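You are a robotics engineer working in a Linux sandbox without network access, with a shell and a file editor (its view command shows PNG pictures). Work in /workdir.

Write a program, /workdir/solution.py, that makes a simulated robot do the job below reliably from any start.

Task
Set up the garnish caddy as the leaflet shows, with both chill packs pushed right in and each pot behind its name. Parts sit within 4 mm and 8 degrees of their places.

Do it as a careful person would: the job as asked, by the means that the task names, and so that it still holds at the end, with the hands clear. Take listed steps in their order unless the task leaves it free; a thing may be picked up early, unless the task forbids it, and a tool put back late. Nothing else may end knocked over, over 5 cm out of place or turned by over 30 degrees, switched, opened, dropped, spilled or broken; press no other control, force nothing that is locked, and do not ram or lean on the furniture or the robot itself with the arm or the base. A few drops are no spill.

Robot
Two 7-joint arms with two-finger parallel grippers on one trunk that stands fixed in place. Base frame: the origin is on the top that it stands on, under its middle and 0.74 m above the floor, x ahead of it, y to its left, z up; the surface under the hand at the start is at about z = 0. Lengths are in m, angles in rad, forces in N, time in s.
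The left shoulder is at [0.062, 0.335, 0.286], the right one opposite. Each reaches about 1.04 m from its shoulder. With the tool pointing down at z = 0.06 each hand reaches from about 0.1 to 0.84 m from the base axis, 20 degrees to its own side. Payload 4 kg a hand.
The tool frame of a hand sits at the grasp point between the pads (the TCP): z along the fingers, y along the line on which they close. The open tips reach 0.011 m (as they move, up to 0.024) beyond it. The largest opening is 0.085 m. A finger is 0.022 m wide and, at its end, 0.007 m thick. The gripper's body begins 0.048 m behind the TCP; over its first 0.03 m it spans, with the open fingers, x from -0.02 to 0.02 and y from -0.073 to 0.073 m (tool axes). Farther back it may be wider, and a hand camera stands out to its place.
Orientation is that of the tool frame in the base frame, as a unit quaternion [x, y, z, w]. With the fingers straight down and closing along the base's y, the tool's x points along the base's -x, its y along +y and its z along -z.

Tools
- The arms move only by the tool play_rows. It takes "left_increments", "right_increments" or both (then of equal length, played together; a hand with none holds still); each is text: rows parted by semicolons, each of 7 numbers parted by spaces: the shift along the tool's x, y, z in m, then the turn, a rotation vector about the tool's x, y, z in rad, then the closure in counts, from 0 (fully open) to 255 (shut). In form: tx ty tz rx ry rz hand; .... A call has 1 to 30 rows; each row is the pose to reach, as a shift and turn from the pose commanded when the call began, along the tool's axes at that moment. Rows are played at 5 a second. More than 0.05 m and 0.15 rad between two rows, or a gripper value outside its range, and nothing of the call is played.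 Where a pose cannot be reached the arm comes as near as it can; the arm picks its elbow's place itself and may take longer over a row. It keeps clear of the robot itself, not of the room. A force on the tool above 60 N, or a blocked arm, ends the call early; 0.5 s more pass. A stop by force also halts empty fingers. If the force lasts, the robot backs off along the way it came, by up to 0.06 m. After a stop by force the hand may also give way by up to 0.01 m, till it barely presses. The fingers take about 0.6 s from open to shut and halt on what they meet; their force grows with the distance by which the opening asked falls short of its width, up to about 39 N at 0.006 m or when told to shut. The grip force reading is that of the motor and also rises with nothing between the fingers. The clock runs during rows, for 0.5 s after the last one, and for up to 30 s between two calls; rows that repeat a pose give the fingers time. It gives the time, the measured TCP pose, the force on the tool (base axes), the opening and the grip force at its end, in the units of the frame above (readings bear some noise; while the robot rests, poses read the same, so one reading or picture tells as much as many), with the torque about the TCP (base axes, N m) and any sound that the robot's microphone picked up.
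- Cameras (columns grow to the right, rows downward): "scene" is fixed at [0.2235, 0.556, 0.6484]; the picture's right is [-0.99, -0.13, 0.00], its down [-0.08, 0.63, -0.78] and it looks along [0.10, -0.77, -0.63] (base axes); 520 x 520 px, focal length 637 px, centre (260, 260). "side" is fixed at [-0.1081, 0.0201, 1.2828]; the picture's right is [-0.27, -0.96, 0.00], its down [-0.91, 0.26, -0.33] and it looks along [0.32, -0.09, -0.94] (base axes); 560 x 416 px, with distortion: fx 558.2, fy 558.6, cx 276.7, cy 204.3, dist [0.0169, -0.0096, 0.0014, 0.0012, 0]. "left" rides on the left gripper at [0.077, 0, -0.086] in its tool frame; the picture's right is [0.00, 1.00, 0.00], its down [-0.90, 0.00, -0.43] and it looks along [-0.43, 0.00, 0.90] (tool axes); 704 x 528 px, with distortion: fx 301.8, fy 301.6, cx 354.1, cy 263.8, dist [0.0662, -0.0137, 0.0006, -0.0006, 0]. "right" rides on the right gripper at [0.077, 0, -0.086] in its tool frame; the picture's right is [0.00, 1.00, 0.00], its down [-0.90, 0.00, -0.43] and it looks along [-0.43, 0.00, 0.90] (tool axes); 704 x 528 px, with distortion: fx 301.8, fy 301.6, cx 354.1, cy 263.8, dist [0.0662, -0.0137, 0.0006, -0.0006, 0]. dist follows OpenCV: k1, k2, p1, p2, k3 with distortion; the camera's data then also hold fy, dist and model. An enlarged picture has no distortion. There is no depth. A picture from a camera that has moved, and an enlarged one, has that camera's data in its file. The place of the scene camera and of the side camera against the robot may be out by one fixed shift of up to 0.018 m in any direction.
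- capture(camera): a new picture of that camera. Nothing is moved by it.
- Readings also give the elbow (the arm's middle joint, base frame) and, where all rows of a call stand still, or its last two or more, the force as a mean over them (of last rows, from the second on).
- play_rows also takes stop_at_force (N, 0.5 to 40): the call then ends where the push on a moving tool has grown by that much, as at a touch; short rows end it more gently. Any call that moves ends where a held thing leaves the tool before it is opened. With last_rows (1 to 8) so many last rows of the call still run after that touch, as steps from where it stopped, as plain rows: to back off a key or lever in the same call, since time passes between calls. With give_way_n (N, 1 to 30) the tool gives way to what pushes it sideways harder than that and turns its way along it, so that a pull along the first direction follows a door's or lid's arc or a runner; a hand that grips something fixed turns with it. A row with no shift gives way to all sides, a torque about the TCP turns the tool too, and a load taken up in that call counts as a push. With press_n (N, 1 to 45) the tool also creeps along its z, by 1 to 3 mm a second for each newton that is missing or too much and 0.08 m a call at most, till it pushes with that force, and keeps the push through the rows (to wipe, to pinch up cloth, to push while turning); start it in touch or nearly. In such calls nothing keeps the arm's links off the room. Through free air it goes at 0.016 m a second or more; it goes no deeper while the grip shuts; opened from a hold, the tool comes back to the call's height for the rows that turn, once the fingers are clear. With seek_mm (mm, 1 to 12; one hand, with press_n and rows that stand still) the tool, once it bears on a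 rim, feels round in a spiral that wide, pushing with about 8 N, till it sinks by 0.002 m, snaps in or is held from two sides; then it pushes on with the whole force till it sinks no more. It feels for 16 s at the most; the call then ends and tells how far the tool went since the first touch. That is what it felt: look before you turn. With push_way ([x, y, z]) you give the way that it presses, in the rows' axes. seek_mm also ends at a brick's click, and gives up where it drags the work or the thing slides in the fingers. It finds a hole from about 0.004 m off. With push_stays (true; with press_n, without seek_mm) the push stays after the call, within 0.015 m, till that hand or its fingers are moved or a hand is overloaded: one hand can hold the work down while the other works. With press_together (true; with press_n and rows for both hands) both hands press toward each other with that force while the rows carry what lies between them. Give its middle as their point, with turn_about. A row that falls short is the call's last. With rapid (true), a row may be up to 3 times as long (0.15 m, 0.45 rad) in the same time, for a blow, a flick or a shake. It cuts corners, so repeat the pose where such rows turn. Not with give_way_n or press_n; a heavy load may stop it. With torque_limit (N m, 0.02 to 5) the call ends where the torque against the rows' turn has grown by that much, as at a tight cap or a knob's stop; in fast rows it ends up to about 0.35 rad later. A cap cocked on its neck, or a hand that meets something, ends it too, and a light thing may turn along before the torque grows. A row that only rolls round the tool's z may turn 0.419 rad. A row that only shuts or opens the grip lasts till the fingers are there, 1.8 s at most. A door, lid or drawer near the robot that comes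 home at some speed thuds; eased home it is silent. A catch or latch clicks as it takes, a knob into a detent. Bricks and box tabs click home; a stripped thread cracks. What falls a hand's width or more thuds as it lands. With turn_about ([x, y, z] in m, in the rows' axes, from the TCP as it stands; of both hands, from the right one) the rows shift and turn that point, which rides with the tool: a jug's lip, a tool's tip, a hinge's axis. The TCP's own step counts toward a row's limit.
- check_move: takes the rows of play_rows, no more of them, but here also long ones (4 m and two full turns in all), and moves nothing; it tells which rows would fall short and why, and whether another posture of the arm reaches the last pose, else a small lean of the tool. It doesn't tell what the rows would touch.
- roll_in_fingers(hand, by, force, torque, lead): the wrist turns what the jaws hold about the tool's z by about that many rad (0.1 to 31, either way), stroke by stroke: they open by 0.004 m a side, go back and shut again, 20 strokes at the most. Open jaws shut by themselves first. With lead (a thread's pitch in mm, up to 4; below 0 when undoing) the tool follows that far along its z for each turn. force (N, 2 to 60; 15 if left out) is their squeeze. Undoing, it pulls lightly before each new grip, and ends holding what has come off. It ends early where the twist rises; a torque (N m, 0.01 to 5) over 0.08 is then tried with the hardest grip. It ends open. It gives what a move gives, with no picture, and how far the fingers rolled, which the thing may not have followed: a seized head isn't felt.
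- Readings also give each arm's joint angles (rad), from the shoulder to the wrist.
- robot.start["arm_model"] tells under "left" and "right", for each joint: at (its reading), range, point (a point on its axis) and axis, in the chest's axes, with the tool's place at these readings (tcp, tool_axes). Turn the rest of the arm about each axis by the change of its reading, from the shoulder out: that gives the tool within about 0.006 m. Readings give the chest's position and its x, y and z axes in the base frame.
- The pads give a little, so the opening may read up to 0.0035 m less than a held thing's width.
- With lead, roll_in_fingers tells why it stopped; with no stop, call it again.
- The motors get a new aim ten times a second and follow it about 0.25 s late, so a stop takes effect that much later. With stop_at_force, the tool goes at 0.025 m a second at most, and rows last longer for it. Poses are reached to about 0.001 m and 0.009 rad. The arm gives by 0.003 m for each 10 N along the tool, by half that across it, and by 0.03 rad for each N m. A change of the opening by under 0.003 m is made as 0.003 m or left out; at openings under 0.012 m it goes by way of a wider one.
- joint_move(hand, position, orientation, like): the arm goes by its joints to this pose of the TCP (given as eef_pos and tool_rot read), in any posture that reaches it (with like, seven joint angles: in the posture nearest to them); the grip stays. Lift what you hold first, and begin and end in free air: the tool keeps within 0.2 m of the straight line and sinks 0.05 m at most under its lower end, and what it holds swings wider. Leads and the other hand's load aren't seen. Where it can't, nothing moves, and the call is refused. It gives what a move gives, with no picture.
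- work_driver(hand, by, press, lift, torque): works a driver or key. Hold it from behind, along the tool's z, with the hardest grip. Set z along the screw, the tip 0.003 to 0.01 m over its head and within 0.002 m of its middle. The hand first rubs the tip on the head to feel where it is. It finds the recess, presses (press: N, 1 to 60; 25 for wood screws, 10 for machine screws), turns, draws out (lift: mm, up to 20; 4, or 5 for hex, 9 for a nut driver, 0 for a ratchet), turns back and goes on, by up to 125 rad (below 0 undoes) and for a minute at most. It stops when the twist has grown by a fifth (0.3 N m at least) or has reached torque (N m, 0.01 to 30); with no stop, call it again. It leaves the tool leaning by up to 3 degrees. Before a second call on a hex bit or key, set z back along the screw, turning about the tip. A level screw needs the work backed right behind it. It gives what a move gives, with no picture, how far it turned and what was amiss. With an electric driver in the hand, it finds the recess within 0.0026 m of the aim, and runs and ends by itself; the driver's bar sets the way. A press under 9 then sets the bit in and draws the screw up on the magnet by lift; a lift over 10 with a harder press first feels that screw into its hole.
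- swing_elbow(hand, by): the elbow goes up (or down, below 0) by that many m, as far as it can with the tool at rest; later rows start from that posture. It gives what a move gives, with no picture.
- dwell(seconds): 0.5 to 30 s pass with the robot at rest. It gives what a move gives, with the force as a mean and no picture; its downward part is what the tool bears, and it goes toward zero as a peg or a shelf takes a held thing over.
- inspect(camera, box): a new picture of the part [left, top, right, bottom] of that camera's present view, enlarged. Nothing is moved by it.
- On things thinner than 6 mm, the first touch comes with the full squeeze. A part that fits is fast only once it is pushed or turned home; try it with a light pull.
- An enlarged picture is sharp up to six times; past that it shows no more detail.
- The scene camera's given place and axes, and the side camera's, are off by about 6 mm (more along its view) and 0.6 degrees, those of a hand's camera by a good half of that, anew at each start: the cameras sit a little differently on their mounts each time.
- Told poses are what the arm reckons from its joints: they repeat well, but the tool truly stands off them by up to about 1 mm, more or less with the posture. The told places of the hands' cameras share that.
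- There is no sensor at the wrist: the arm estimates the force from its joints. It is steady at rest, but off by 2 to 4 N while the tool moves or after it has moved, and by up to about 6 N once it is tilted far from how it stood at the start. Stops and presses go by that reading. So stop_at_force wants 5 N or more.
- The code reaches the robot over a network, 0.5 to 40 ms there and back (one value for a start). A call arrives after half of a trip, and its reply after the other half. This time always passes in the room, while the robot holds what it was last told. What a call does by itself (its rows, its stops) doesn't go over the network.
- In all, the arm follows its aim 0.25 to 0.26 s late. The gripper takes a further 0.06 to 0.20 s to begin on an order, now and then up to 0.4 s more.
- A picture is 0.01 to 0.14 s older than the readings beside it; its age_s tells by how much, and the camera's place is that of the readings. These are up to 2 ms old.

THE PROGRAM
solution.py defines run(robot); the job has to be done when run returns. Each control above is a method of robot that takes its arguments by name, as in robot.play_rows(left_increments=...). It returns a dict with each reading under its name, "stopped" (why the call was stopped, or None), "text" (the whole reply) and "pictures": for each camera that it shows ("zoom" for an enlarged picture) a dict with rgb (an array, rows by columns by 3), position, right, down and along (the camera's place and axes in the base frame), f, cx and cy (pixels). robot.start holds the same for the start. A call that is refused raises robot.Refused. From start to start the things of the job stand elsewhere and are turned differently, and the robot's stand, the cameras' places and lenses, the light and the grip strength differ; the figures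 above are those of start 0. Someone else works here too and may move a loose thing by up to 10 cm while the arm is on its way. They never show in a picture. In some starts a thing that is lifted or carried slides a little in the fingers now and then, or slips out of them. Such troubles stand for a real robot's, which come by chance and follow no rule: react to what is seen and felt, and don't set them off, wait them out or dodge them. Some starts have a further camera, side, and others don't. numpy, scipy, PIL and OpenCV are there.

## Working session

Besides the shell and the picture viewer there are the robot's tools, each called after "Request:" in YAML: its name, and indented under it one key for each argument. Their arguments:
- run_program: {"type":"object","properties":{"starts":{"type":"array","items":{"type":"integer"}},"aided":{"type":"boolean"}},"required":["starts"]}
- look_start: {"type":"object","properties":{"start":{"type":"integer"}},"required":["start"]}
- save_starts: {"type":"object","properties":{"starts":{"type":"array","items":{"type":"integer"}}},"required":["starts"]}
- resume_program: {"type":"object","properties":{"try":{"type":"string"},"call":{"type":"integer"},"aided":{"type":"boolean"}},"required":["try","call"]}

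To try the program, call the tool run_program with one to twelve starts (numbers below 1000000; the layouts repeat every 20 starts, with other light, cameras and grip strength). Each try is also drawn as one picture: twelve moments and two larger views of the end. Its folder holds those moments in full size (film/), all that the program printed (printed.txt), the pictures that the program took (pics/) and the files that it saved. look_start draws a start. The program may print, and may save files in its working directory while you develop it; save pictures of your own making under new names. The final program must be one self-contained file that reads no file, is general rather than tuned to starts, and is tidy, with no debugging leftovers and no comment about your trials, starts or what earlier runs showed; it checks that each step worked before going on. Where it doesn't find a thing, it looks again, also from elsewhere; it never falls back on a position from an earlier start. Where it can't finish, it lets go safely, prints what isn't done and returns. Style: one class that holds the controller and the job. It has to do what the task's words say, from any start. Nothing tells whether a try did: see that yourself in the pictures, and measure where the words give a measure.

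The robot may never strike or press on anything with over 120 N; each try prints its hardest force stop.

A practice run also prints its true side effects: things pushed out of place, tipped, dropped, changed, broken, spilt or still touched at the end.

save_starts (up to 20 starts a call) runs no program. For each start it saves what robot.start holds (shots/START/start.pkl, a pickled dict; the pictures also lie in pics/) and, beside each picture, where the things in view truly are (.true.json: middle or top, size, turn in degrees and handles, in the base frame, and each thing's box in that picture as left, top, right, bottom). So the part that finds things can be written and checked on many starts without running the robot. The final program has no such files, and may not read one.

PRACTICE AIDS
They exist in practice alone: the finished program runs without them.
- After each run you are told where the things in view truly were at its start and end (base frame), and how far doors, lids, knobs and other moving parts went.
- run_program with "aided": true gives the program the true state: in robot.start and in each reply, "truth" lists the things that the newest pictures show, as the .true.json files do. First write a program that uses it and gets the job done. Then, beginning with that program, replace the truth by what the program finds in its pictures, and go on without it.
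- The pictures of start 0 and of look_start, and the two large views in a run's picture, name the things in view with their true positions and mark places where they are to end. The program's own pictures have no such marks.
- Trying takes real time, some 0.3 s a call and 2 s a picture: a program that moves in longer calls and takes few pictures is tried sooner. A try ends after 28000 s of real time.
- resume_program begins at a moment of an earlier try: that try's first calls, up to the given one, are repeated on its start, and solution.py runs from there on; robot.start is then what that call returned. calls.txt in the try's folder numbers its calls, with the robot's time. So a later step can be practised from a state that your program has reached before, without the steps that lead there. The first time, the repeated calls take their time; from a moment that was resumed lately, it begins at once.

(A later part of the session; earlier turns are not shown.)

View /workdir/runs/029_start503/film.png

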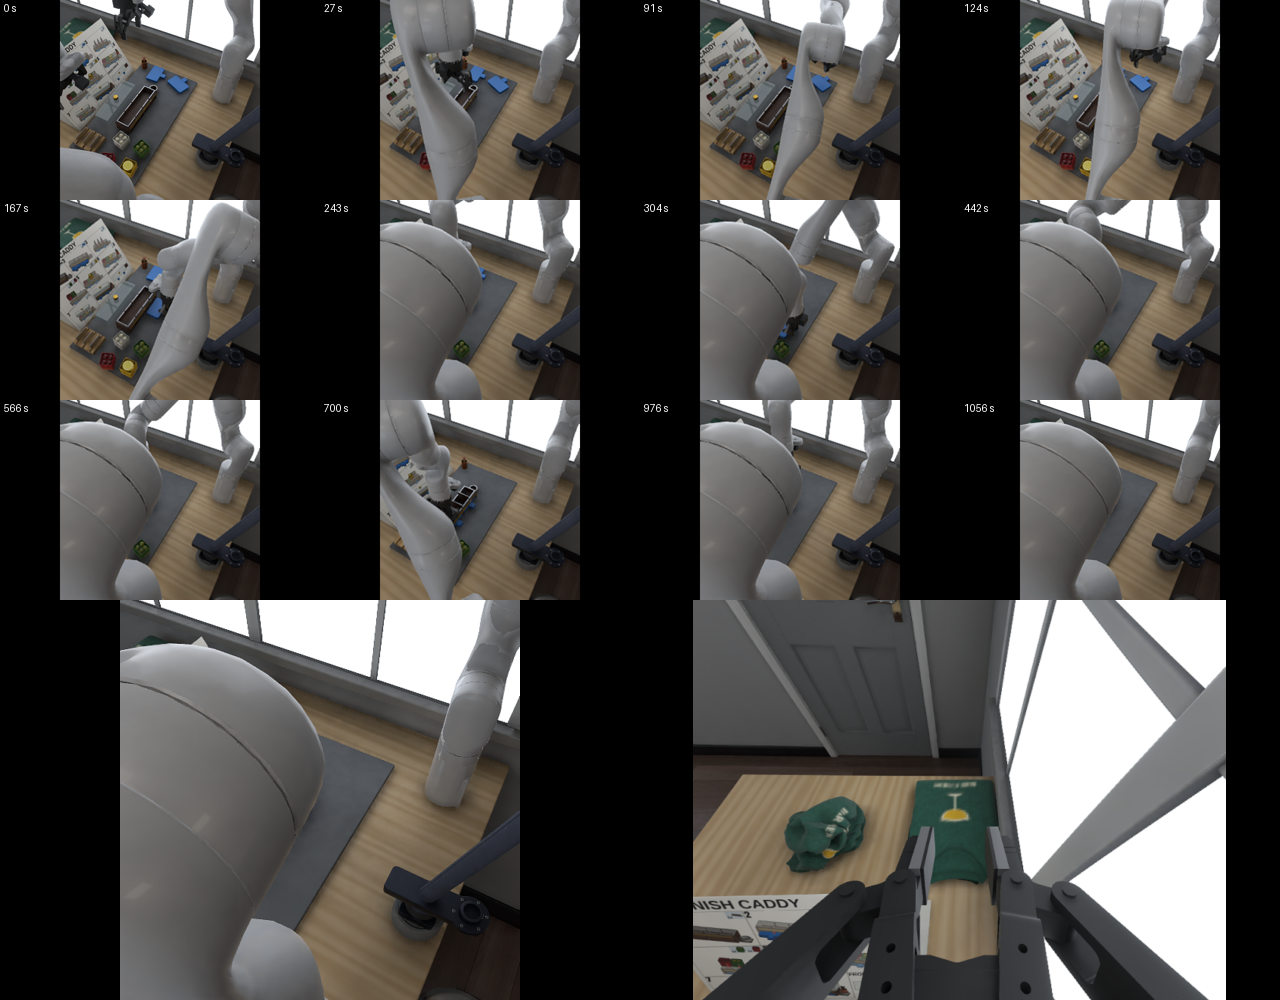

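```bash
cd /workdir && sed -n 620,1260p solution.py
```

```text
            offsets.append(offset)
            weights.append(np.clip((strength - 0.08) / 0.25, 0, 1) / (0.25 + pixel ** 2))
            found.append((strength > 0.15) & (np.abs(offset) < 0.5 + 0.9 * pixel))
            shares.append(share)
        slopes, offsets, weights, found = map(np.concatenate, (slopes, offsets, weights, found))
        if len(found) < 8:
            return Record(pose=prior, support=0.0, share=0.0)
        away = np.r_[(middle - apply(prior, shape.middle)) @ axes,
                     difference(pose, prior)[1] @ axes]
        change = np.zeros(6)
        for scale in reach * np.array([0.6, 0.3, 0.2]):
            trust = weights / (1 + ((offsets - slopes @ change) / scale) ** 2) / max(reach, 1)
            change = np.linalg.solve(slopes.T @ (slopes * trust[:, None]) + stiffness,
                                     slopes.T @ (trust * offsets) - stiffness @ away)
        pose = turned(pose, axes @ change[3:])
        pose = shifted(pose, middle + axes @ change[:3] - apply(pose, shape.middle))
    return Record(pose=pose, support=found.mean(), share=max(shares))


def scan(views, shape, poses, shifts, blockers, width):
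    """Try all the poses with all the shifts; gives (score, pose) for each pose, best first."""
    results = []
    for pose in poses:
        score = np.zeros(len(shifts))
        for view in views:
            points, outward, mixes, _ = edges_seen(view, shape, pose, blockers)
            every = slice(None, None, len(points) // (70 if len(views) == 1 else 30) + 1)
            points, outward, mixes = points[every] + shifts[:, None], outward[every], mixes[every]
            if len(outward) >= 8:
                change = (colours(view, points - width * outward)
                          - colours(view, points + width * outward))
                score += np.clip(contrast(change, mixes), -0.2, 0.6).mean(1)
        if score.any():
            results.append((score.max(), shifted(pose, shifts[score.argmax()])))
    return sorted(results, key=lambda result: -result[0])


def slid_pose(views, shape, pose, blockers):
    """Fit a held thing, which is still at pose unless it has sunk or swung between the pads."""
    tool = views[0].tool
    pivot, axes = tool @ frame(z=tip_reach(views[0].opening) - 8), tool[:3, :3]
    best, starts = fit(views, shape, pose, blockers, FIXED, 0.9), [pose]
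    if best.support < 0.8:
        swung = [pivot @ frame(yaw=yaw, pitch=pitch) @ inv(pivot) @ pose
                 for pitch in range(-30, 31, 3)
                 for yaw in (range(-12, 13, 2) if shape.play > 1 else [0])]
        for poses, across in ([pose], [0]), (swung, [0]), (swung, np.arange(-8, 9, 2)):
            shifts = grid(across, np.arange(2.4 * shape.half.min() + 16)) @ [axes[:, 0], -UP]
            rough = scan(views[:1], shape, poses, shifts, blockers, 1.2)
            starts += [start for _, start in rough[:2]]
    merit, spread = best.support + 0.08, np.array([1, 0.5, 5, 0.3, 8, shape.play])
    for start in starts:
        found = fit(views, shape, start, blockers, spread, 2, axes)
        shift, turn = difference(found.pose @ inv(pose) @ pivot, pivot)
        doubt = (0.02 * (norm(shift[:2]) + max(0, shift[2])) + 0.003 * norm(shift)
                 + 0.01 * norm(turn))
        if found.support - doubt > merit:
            best, merit = found, found.support - doubt
    return best


def patches(view, shape, height, region, blockers, count=4):
    """Places at a height, within region (pose, half sizes), where the shape's tint shows."""
    pose, (half_x, half_y) = region
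    xs, ys = np.arange(-half_x, half_x, 3), np.arange(-half_y, half_y, 3)
    points = apply(pose, grid(xs, ys, [0]))
    points[:, 2] = height
    mask = tinted(colours(view, points.reshape(len(xs), len(ys), 3)), shape.tint).ravel()
    mask[mask] = in_sight(view, points[mask], blockers)
    mask = mask.reshape(len(xs), len(ys)).astype(np.float32)
    sigma = shape.patch[3] / 3
    blob = (cv2.GaussianBlur(mask, (0, 0), 0.6 * sigma, borderType=cv2.BORDER_CONSTANT)
            - 0.6 * cv2.GaussianBlur(mask, (0, 0), 1.4 * sigma, borderType=cv2.BORDER_CONSTANT))
    peaks = np.flatnonzero((blob == cv2.dilate(blob, np.ones((9, 9)))) & (blob > 0.1))
    return points[sorted(peaks, key=lambda k: -blob.flat[k])[:count]]


def tint_share(view, shape, pose, blockers):
    """How much of the thing's patch shows its tint."""
    radius = min(shape.patch[3], 30) * 0.6
    points = apply(pose, grid(*[np.linspace(-radius, radius, 7)] * 2, [0]) + shape.patch[:3])
    points = points[in_sight(view, points, blockers)]
    return tinted(colours(view, points), shape.tint).mean() if len(points) else 0.0


def search(view, shape, region, blockers, level=BOARD_TOP):
    """All likely poses of a shape that rests at a level, best first."""
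    stride = min(15.0, np.degrees(7 / shape.radius))
    reach = min(0.5 * shape.patch[3], 30)
    shifts = grid(*[np.arange(-reach, reach + 1, 3)] * 2, [0])
    results = []
    for place in patches(view, shape, level + shape.patch[2], region, blockers):
        poses = [frame(*place, yaw) @ frame(*-shape.patch[:3])
                 for yaw in np.arange(0, 360 / len(shape.turns), stride)]
        for _, pose in scan([view], shape, poses, shifts, blockers, 2.5)[:2]:
            found = fit([view], shape, pose, blockers, ON_TOP, 5)
            found.merit = (found.support * min(1, found.share / 0.6)
                           * min(1, tint_share(view, shape, found.pose, blockers) / 0.4))
            found.level, found.holder = level, None
            if not shape.mouth or openness([view], shape, found.pose, blockers) >= OPEN:
                results.append(found)
    return sorted(results, key=lambda found: -found.merit)


def openness(views, shape, pose, blockers):
    """How restless the colours are where the thing's mouth should be; closed faces are even."""
    half, height = shape.mouth
    points = apply(pose, grid(*[np.linspace(-half, half, 9)] * 2, [height]))
    values = []
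    for view in views:
        facing = unit(view.camera[:3, 3] - points[40]) @ pose[:3, 2]
        if facing > 0.17 and (seen := in_sight(view, points, blockers)).mean() > 0.5:
            rgb = np.where(seen[:, None], colours(view, points), np.nan).reshape(9, 9, 3)
            bends = [np.abs(np.diff(rgb, 2, axis)).ravel() for axis in (0, 1)]
            values.append(np.nanmean(np.concatenate(bends)) / np.nanmean(rgb))
    return np.median(values) if values else OPEN


def lump_poses(views, shape, around, solids):
    """Rough poses of a tinted thing that may lie any way up, where all views show its tint."""
    span = np.arange(-220, 221, 5)
    points = grid(around[0] + span, around[1] + span, np.arange(5, 126, 5))
    votes = [np.where(np.isnan(rgb[..., 0]), 0.55, tinted(rgb, shape.tint))
             for rgb in (colours(view, points.reshape(len(span) ** 2, -1, 3)) for view in views)]
    hull = np.mean(votes, axis=0).ravel() ** 4
    for pose, boxes in solids:
        likely = np.flatnonzero(hull > 0.1)
        hull[likely[gap_to(points[likely], pose, boxes) < 3]] = 0
    hull = gaussian_filter(hull.reshape(len(span), len(span), -1), min(shape.patch[3], 27) / 10,
                           mode='constant')
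    peaks = np.flatnonzero((hull == maximum_filter(hull, 9)) & (hull > 0.5 * hull.max()))
    turns = [frame(yaw=way, pitch=tilt) @ frame(yaw=yaw - way)
             for tilt in range(0, 91 if shape.mouth else 37, 18)
             for way in np.linspace(0, 360, int(19 * np.sin(np.radians(tilt))) + 1, endpoint=False)
             for yaw in np.arange(0, 360 / len(shape.turns), 15 if shape.radius < 50 else 10)]
    shifts = grid([-6, -3, 0, 3, 6], [-6, -3, 0, 3, 6], [-12, -6, 0, 6, 12])
    for peak in sorted(peaks, key=lambda k: -hull.flat[k])[:3]:
        poses = [frame(*points[peak]) @ turn @ frame(*-shape.patch[:3]) for turn in turns]
        yield [pose for _, pose in scan(views, shape, poses, shifts, [], 3)[:5]]


def doubled(directions):
    """Directions in a picture as unit vectors that are the same for both ways along a line."""
    angles = 2 * np.arctan2(directions[..., 1], directions[..., 0])
    return np.stack([np.cos(angles), np.sin(angles)], -1)


def line_view(view):
    """A view that holds, in place of colours, the directions of its straight edges; with the rays
    to the ends of the long ones."""
    grey = np.clip(18 * np.sqrt(view.rgb.mean(-1)), 0, 255).astype(np.uint8)
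    lines = cv2.createLineSegmentDetector(quant=1.0).detect(grey)[0].reshape(-1, 2, 2)
    lengths = norm(lines[:, 0] - lines[:, 1], axis=1)
    canvas = np.zeros(view.rgb.shape, np.float32)
    for line in lines[[k for k in lengths.argsort() if lengths[k] > 9]]:
        cv2.line(canvas, *line.round().astype(int).tolist(),
                 (*doubled(line[1] - line[0]).tolist(), 1), 3)
    flat = (lines[lengths > 18].reshape(-1, 1, 2) - view.centre) / view.focus
    flat = cv2.undistortPoints(flat, np.eye(3), np.asarray(view.dist))[:, 0]
    rays = np.c_[flat, np.ones(len(flat))].reshape(-1, 2, 3) @ view.camera[:3, :3].T
    return Record(**{**vars(view), 'rgb': cv2.GaussianBlur(canvas, (0, 0), 0.8), 'rays': rays})


def line_scores(line_views, starts, ends):
    """How well the views show edges along straight lines."""
    points = starts[:, None] + np.linspace(0.08, 0.92, 7)[:, None] * (ends - starts)[:, None]
    score = 0
    for view in line_views:
        way = doubled(project(view, ends) - project(view, starts))[:, None]
        seen = np.nan_to_num(colours(view, points))
        score += np.clip(8 * dot(seen[..., :2], way) - 7 * seen[..., 2], 0, 1).mean(1)
    return score / len(line_views)


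def straight_edges(line_views, around, length, solids):
    """Straight edges of about a length, placed in space where the other views show them too."""
    heights, found = grid(*[np.arange(0, 120, 2.5)] * 2)[..., None], []
    for view in line_views:
        eye = view.camera[:3, 3]
        for rays in view.rays:
            ends = eye + rays * (heights - eye[2]) / np.minimum(rays[:, 2:], -1e-3)
            ends = ends[(np.abs(norm(ends[:, 0] - ends[:, 1], axis=1) - length + 2) < 4.5)
                        & (norm(ends.mean(1)[:, :2] - around[:2], axis=1) < 125)]
            if len(ends):
                scores = line_scores(line_views, ends[:, 0], ends[:, 1])
                line = np.linspace(*ends[scores.argmax()], 5)
                known = np.median(least_gap(line, solids)) < 1.5
                found.append((scores.max() - 0.4 * known, line[[0, -1]]))
    return [line for _, line in sorted(found, key=lambda item: -item[0])[:40]]


def plate_poses(views, shape, around, solids):
    """Rough poses of a divider that has a straight edge in the views for one of its sides."""
    views, results = [line_view(view) for view in views], []
    corners = np.array([[0, -29, 0], [0, 29, 0], [0, 29, 44], [0, -29, 44]])
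    for length, side in (58, frame()), (44, frame(roll=90) @ frame(y=29, z=-22)):
        swings = np.array([frame(y=slide, pitch=swing) @ side
                           for slide in (-2.5, 0, 2.5) for swing in range(0, 360, 4)])
        outlines = np.array([apply(swing, corners) for swing in swings])
        for start, end in straight_edges(views, around, length, solids):
            x, y, z = unit(end - start)
            base = frame(*(start + end) / 2, np.degrees(np.arctan2(-x, y)), 0,
                         np.degrees(np.arcsin(z)))
            points = apply(base, outlines)
            others = np.roll(points, 1, axis=1)
            seen = line_scores(views, points.reshape(-1, 3), others.reshape(-1, 3)).reshape(-1, 4)
            gaps = least_gap(np.concatenate([(points + others) / 2, points], axis=1), solids)
            seen = np.where(gaps[:, :4] < 0.5, np.minimum(seen, 0.4), seen)
            scores = (np.log(seen + 0.2).sum(1) - 0.5 * np.clip(-gaps - 1.5, 0, 4).sum(1)
                      - 0.3 * np.clip(gaps.min(1) - 5, 0, 10))
            results.append((scores.max(), base @ swings[scores.argmax()]))
    poses = [pose for _, pose in sorted(results, key=lambda result: -result[0])]
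    yield poses[:8]
    yield poses[8:24]


def fallen_pose(views, shape, around, solids, blockers, likely):
    """Fit a thing that may lie any way up near a place, resting on the solids; or None.
    The likely poses are tried first."""
    look, best = shape.fallen or shape, Record(merit=0)
    core = np.vstack([(low + high) / 2 + grid(*[np.linspace(-1, 1, 7)] * 3)
                      * np.maximum((high - low) / 2 - 2, 0) for low, high in shape.boxes])

    def judge(pose):
        found = fit(views, look, pose, blockers, LOOSE, 5)
        inner, outer = (least_gap(apply(found.pose, part), solids) for part in (core, shape.skin))
        found.merit = (found.support * min(1, found.share / 0.6) - np.clip(-inner, 0, 2).mean()
                       - 0.08 * max(0, outer.min() - 3)
                       - norm(found.pose[:2, 3] - around[:2]) / 1500)
        return found

    rough = plate_poses if shape is SHAPES['divider'] else lump_poses
    for poses in itertools.chain([likely], rough(views, look, around, solids)):
        best = max([best, *map(judge, poses)], key=lambda found: found.merit)
        if best.merit > 0.88:
            break
    if best.merit < 0.5:
        return None
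    if shape.mouth:
        return max(best.pose, best.pose @ frame(z=2 * shape.patch[2], pitch=180),
                   key=lambda pose: openness(views, shape, pose, blockers))
    return min((best.pose @ stand for stand in shape.stands), key=tilt_of)


def lens_of(shot):
    return {'focus': np.array([shot['f'], shot.get('fy', shot['f'])]),
            'centre': np.array([shot['cx'], shot['cy']]) - 0.5,
            'dist': shot.get('dist', np.zeros(5))}


def solve_mount(sightings):
    """The correction to a hand camera's told place that makes all its sightings of the caddy
    (told camera pose, caddy pose seen from it) agree; also the caddy's pose and the misfits."""
    corners = grid([-100, 100], [-27, 27], [LINER_TOP])
    seen = [(told, apply(inv(told) @ pose, corners)) for told, pose in sightings]

    def misfit(x):
        mount, caddy = frame(*x[:6]), apply(frame(x[6], x[7], BOARD_TOP, x[8]), corners)
        return np.ravel([apply(told @ mount, local) - caddy for told, local in seen])

    first = sightings[0][1]
    best = least_squares(lambda x: np.r_[misfit(x), x[:3] / 20, x[3:6] / 2],
                         np.r_[np.zeros(6), first[:2, 3], yaw_of(first)], loss='soft_l1')
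    x = best.x
    worst = np.abs(misfit(x)).reshape(len(seen), -1).max(1)
    return frame(*x[:6]), frame(x[6], x[7], BOARD_TOP, x[8]), worst


# ---------------------------------------------------------------- the job

POTS = ('cherry pot', 'olive pot', 'lemon pot', 'onion pot')
SWATCHES = unit(np.array([[170, 45, 45], [60, 130, 60], [210, 180, 40], [190, 185, 180]], float))
FIRST_LOOK = frame(340, -80, BOARD_TOP, -90)
PARKS = {'left': frame(400, 360, 330, 90) @ DOWN, 'right': frame(630, -345, 550, 180, 60) @ DOWN}
< truncated lines 276-352 >
...> 8:
            raise RuntimeError('the arm fell short')
        return bool(stopped)

    def path(self, start, end, pace):
        roll = self.now[self.hand + '_joint angles'][6]
        return path_of(self.arms[self.hand], roll, start, end, pace)

    def glide(self, end, pace=40.0, rest=0, **options):
        poses = self.path(self.tool(), end, pace)
        for chunk in np.array_split(np.array(poses + [end] * rest), (len(poses) - 1) // 24 + 1):
            if self.play(chunk, **options):
                return True
        return False

    def feel(self, end, pace=2.0):
        """Go toward a pose; tells whether something was touched on the way."""
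        return self.glide(end, pace, stop_at_force=TOUCH)

    def settle(self, end):
        """Take up what is left between the tool and a pose close by."""
        for _ in range(3):
            shift, turn = difference(end, self.tool())
            if norm(shift) < 0.25 and norm(turn) < 0.2:
                break
            self.glide(end, 5, rest=1)

    def rise(self, height=TRAVEL_HEIGHT):
        tool = self.tool()
        if (lift := height - tool[2, 3]) > 3:
            gentle = self.path(tool, shifted(tool, UP * min(lift, 24)), 8)
            self.play(gentle + self.path(gentle[-1], shifted(tool, UP * lift), 30) + [
                shifted(tool, UP * lift)] * 2)

    def swing(self, end, joints):
        """Go to a pose by the joints; in two legs where the tool would dip on the way."""
        half_way = (joints + self.now[self.hand + '_joint angles']) / 2
        middle = arm_at(self.arms[self.hand], half_way)[0]
        dips = middle[2, 3] < SWING_HEIGHT - 25
        for tool, like in [(self.high(middle), half_way)] * int(dips) + [(end, joints)]:
            self.now = self.robot.joint_move(
                hand=self.hand, position=(tool[:3, 3] / 1000).tolist(), like=like.tolist(),
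                orientation=Rotation.from_matrix(tool[:3, :3]).as_quat().tolist())

    def travel(self, end, *later):
        """Move the hand over everything; by the joints, to a posture that suits the later poses,
        where rows would let the elbow wander or have done so."""
        for joints in postures(self.arms[self.hand], self.high(end), *later)[:1]:
            change = np.abs(joints - self.now[self.hand + '_joint angles'])
            if change[0] + 1.5 * change[2] > 0.55 or (change[4:] > [0.5, 0.7, 1.2]).any():
                self.rise(SWING_HEIGHT)
                with contextlib.suppress(self.robot.Refused):
                    self.swing(self.high(end), joints)
        self.rise(TRAVEL_HEIGHT - 10)
        shift, turn = difference(end, self.tool())
        if norm(shift) > 1.5 or norm(turn) > 1:
            self.glide(end, rest=2)

    @staticmethod
    def high(tool):
        return shifted(tool, UP * max(0, SWING_HEIGHT - tool[2, 3]))

    def set_opening(self, opening):
        self.closure[self.hand] = int(np.clip((85.3 - opening) / 0.335, 0, 255))

    def work_fingers(self, opening):
        self.set_opening(opening)
        self.play([self.tool()] * 3)

    def take_hand(self, hand):
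        """Park the hand at work and go on with this one."""
        if hand != self.hand:
            self.travel(PARKS[self.hand])
            self.hand = hand
        if not self.cameras[hand].calibrated:
            self.calibrate()

    # ------------------------------------------------------------ looking

    def blockers(self, but=None):
        return [(thing.pose, thing.shape.boxes) for thing in self.things
                if thing is not but and not thing.lost and thing.shape.opaque]

    def picture(self, around=None):
        """A view from the hand at work, enlarged around some points if they are given."""
        eye, tool = self.cameras[self.hand], self.tool()
        eye.camera = tool @ eye.place
        if around is None:
            shot = self.robot.capture(camera=self.hand)['pictures'][self.hand]
        else:
            pixels = np.clip(project(eye, around), 0, eye.size)
            low, high = pixels.min(0), pixels.max(0)
            half = np.clip((high - low) / 2 + 14, eye.size / 14, eye.size / 2)
            middle = np.clip((low + high) / 2, half, eye.size - half)
            window = [int(value) for value in np.r_[middle - half, middle + half]]
            shot = self.robot.inspect(camera=self.hand, box=window)['pictures']['zoom']
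        view = Record(rgb=cv2.GaussianBlur(shot['rgb'].astype(np.float32), (0, 0), 0.6),
                      camera=eye.camera, tool=tool, opening=self.opening(), **lens_of(shot))
        if around is None or eye.white is None:
            eye.white = self.board_colour(view, eye.white)
        view.rgb *= 100 / eye.white
        return view

    def board_colour(self, view, before):
        spots = apply(self.board, grid(np.arange(-275, 276, 10), np.arange(-145, 146, 10), [0]))
        things = [(thing.pose, thing.shape.boxes) for thing in self.things if not thing.lost]
        greys = colours(view, spots[in_sight(view, spots, things)])
        if before is None:
            before = np.median(greys if len(greys) > 40 else view.rgb.reshape(-1, 3), axis=0)
        if len(greys) > 40:
            greys = greys[tinted(greys * 100 / before, SHAPES['board'].tint)]
        return np.median(greys, axis=0) if len(greys) > 40 else before

    def relocate(self, thing, pose):
        """Note a thing's new pose; what it holds goes with it."""
        for other in self.things:
            if other.holder is thing:
                other.pose = pose @ inv(thing.pose) @ other.pose
        if thing is self.block and thing.pose is None:
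            for divider, slot in zip(self.things[-3:], BLOCK_SLOTS):
                divider.pose, divider.level = pose @ slot, BOARD_TOP + slot[2, 3]
                divider.holder, divider.lost = thing, False
        thing.pose, thing.lost = pose, False

    def refit(self, thing, views, reach=5.0, shape=None):
        """Fit a thing that rests about where it was."""
        prior = shifted(thing.pose, UP * (thing.level - thing.pose[2, 3]))
        spread = IN_SLOT if thing.holder is self.block else np.minimum(ON_TOP, reach / 2)
        return fit(views, shape or thing.shape, thing.pose, self.blockers(thing), spread, reach,
                   prior[:3, :3], prior)

    def is_taken(self, thing, pose):
        """Whether another thing is known to be where this one seems to be."""
        middle = apply(pose, [thing.shape.middle])
        return any(gap_to(middle, other.pose, other.shape.boxes)[0] < 1 for other in self.things
                   if other is not thing and not other.lost)

    def candidates(self, thing, view):
        blockers = self.blockers(thing)
        if thing.kind != 'divider':
            return search(view, thing.shape, (self.board, (300, 170)), blockers)
        results = []
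        for slot in [] if self.block.lost else BLOCK_SLOTS:
            pose = self.block.pose @ slot
            shifts = grid([-1, 0, 1], np.arange(-14, 15, 2), [0]) @ pose[:3, :3].T
            for _, pose in scan([view], thing.shape, [pose], shifts, blockers, 1.4):
                found = fit([view], thing.shape, pose, blockers, IN_SLOT, 3, pose[:3, :3])
                found.merit, found.holder = found.support * min(1, found.share / 0.6), self.block
                found.level = BOARD_TOP + slot[2, 3]
                results.append(found)
        return sorted(results, key=lambda found: -found.merit)

    def update(self, thing, view):
        """Follow a thing in a view, or find it anew; tells whether it was seen."""
        expected, needed = False, 0.6
        if not thing.lost:
            found = self.refit(thing, [view])
            expected = found.share > (0.12 if thing.holder is self.caddy else 0.55)
            if expected and found.support > 0.85:
                self.relocate(thing, found.pose)
                return True
            if not expected and any(twin.lost and twin.kind == thing.kind for twin in self.things):
                return False
            needed = max(0.65, found.support + 0.18) if expected else 0.8
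        for other in self.candidates(thing, view):
            if other.merit >= needed and not self.is_taken(thing, other.pose):
                self.relocate(thing, other.pose)
                thing.level, thing.holder = other.level, other.holder
                return True
        if expected and found.support > 0.55:
            self.relocate(thing, found.pose)
            return True
        if expected and tint_share(view, thing.shape, thing.pose, self.blockers(thing)) < 0.3:
            thing.lost = True
        return False

    def look(self, wanted=None):
        """Take a picture and note where the loose, upright things are. A divider shows well only
        from over it; like what sits in the caddy, it is left alone unless it is wanted."""
        view = self.picture()
        view.seen = [thing for thing in self.things if not thing.askew
                     and (thing is wanted or thing.lost
                          or not (thing.holder or thing.kind == 'divider'))
                     and self.update(thing, view)]
        return view

    def can_look(self, hand, tool):
        joints = self.reach(hand, tool)
        return joints is not None and joints[1] > 0.05 and self.room(tool, None, 85) > 5

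    def viewpoint(self, origin, x, y, z, yaws):
        """Move to look from over a place, with the first of the yaws that the arm can take."""
        for yaw in yaws:
            if self.can_look(self.hand, tool := origin @ frame(x, y, z, yaw) @ DOWN):
                self.travel(tool)
                return True
        return False

    def views_round(self, place):
        """Views of a place from over it and from all sides, by the hand that gets more of them."""
        stands = {hand: [] for hand in HANDS}
        eyes = [frame(*place[:2], 205) @ frame(40)]
        eyes += [frame(*place[:2], 170, way) @ frame(130)
                 for way in (270, 0, 90, 180, 315, 45, 135, 225)]
        for hand, eye in itertools.product(HANDS, eyes):
            tools = (eye @ frame(yaw=180 + yaw) @ frame(77) @ DOWN for yaw in (0, 40, -40, 75, -75))
            if len(stands[hand]) < 5:
                stands[hand] += itertools.islice((t for t in tools if self.can_look(hand, t)), 1)
        self.take_hand(max(HANDS, key=lambda hand: len(stands[hand]) + 1.5 * (hand == self.hand)))
        views = []
        for tool in stands[self.hand]:
            self.set_opening(85.3)
            self.travel(tool)
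            views.append(self.look())
        return views

    def hunt(self, thing):
        """Find a thing that may lie any way up: in its seat, near its last place, or anywhere."""
        shape, likely = thing.shape, []
        thing.lost = thing.askew = True
        places = list(apply(self.board, grid([-200, 0, 200], [-90, 70], [0])))
        if thing.pose is not None:
            likely, last = [thing.pose], apply(thing.pose, shape.middle)
            places = [last] + sorted(places, key=lambda place: norm(place - last))
        if thing.kind == 'divider' and not self.block.lost:
            likely += [self.block.pose @ slot for slot in BLOCK_SLOTS]
        for place in places:
            for _ in range(2):
                views = self.views_round(place)
                if any(self.sits_in(thing, seat, views) for seat in self.free_seats(thing.kind)):
                    return
                pose = None if len(views) < 2 else fallen_pose(
                    views, shape, place, self.solids(thing) + [self.floor()],
                    self.blockers(thing), likely)
                if pose is None:
                    break
                place, before, likely = apply(pose, shape.middle), place, [pose] + likely
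                if norm((place - before)[:2]) < 70:
                    self.note_rest(thing, pose)
                    return
        raise RuntimeError(f'the {thing.kind} is not to be seen')

    def note_rest(self, thing, pose):
        """Note the pose in which a thing was found, and whether it stands as things are taken."""
        shape, holder = thing.shape, None
        level = levelled(pose, shape.middle)
        tipped = norm(difference(level, pose)[1])
        for slot in BLOCK_SLOTS if thing.kind == 'divider' and not self.block.lost else []:
            across, along, height = (inv(self.block.pose @ slot) @ level)[:3, 3]
            if abs(across) < 3 and abs(along) < 15 and abs(height) < 4 and tilt_of(pose) < 11:
                pose, holder = self.block.pose @ slot @ frame(y=along), self.block
        if not holder and tipped < 1.5 + np.degrees(3 / shape.radius):
            pose = level
        lowest = apply(pose, shape.skin)[:, 2].min()
        for height in [] if holder else [0, BOARD_TOP] + [BOARD_TOP + 20] * (pose is level):
            if abs(lowest - height) < 2.8:
                pose = shifted(pose, UP * (height - lowest))
        thing.pose, thing.level, thing.holder, thing.lost = pose, pose[2, 3], holder, False
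        thing.askew = tilt_of(pose) > 1

    def survey(self):
        """Look over the board, from more and more places while something is missing."""
        for x, y, z, yaws in [(0, -30, 290, [90]), (-130, 0, 200, [90, -90]),
                              (130, 0, 200, [90, -90]), (0, 20, 290, [-90]),
                              (-160, -40, 200, [180, -90]), (160, -40, 200, [0, -90])]:
            self.set_opening(85.3)
            if self.viewpoint(self.board, x, y, z, yaws):
                self.look()
                if not any(thing.lost for thing in self.things):
                    return

    def find_board(self):
        """Find the caddy, and the board under it, before the camera's place is known well."""
        shape = self.caddy.shape
        for x, y, yaw in [(0, -30, 90), (0, 20, -90), (-120, -30, 90), (120, -30, 90)]:
            if not self.viewpoint(self.board, x, y, 290, [yaw]):
                continue
            view = self.picture()
            rough = search(view, shape, (self.board, (260, 170)), [])[:4]
            fits = [fit([view], shape, found.pose @ frame(yaw=turn), [], FREE, 5)
                    for found in rough for turn in (0, 180)]
            best = max(fits, key=lambda found: found.support * found.share, default=None)
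            if best and best.support > 0.65:
                self.relocate(self.caddy, best.pose)
                poses = [frame(*best.pose[:3, 3], turn) for turn in range(-120, -59, 3)]
                shifts = grid(*[np.arange(-120, 121, 6)] * 2, [0])
                board = scan([view], SHAPES['board'], poses, shifts, [], 6)[0][1]
                board = fit([view], SHAPES['board'], board, [], ON_TOP, 10).pose
                self.board = frame(*board[:2, 3], BOARD_TOP, yaw_of(board))
                return
        raise RuntimeError('the caddy is not to be seen')
```

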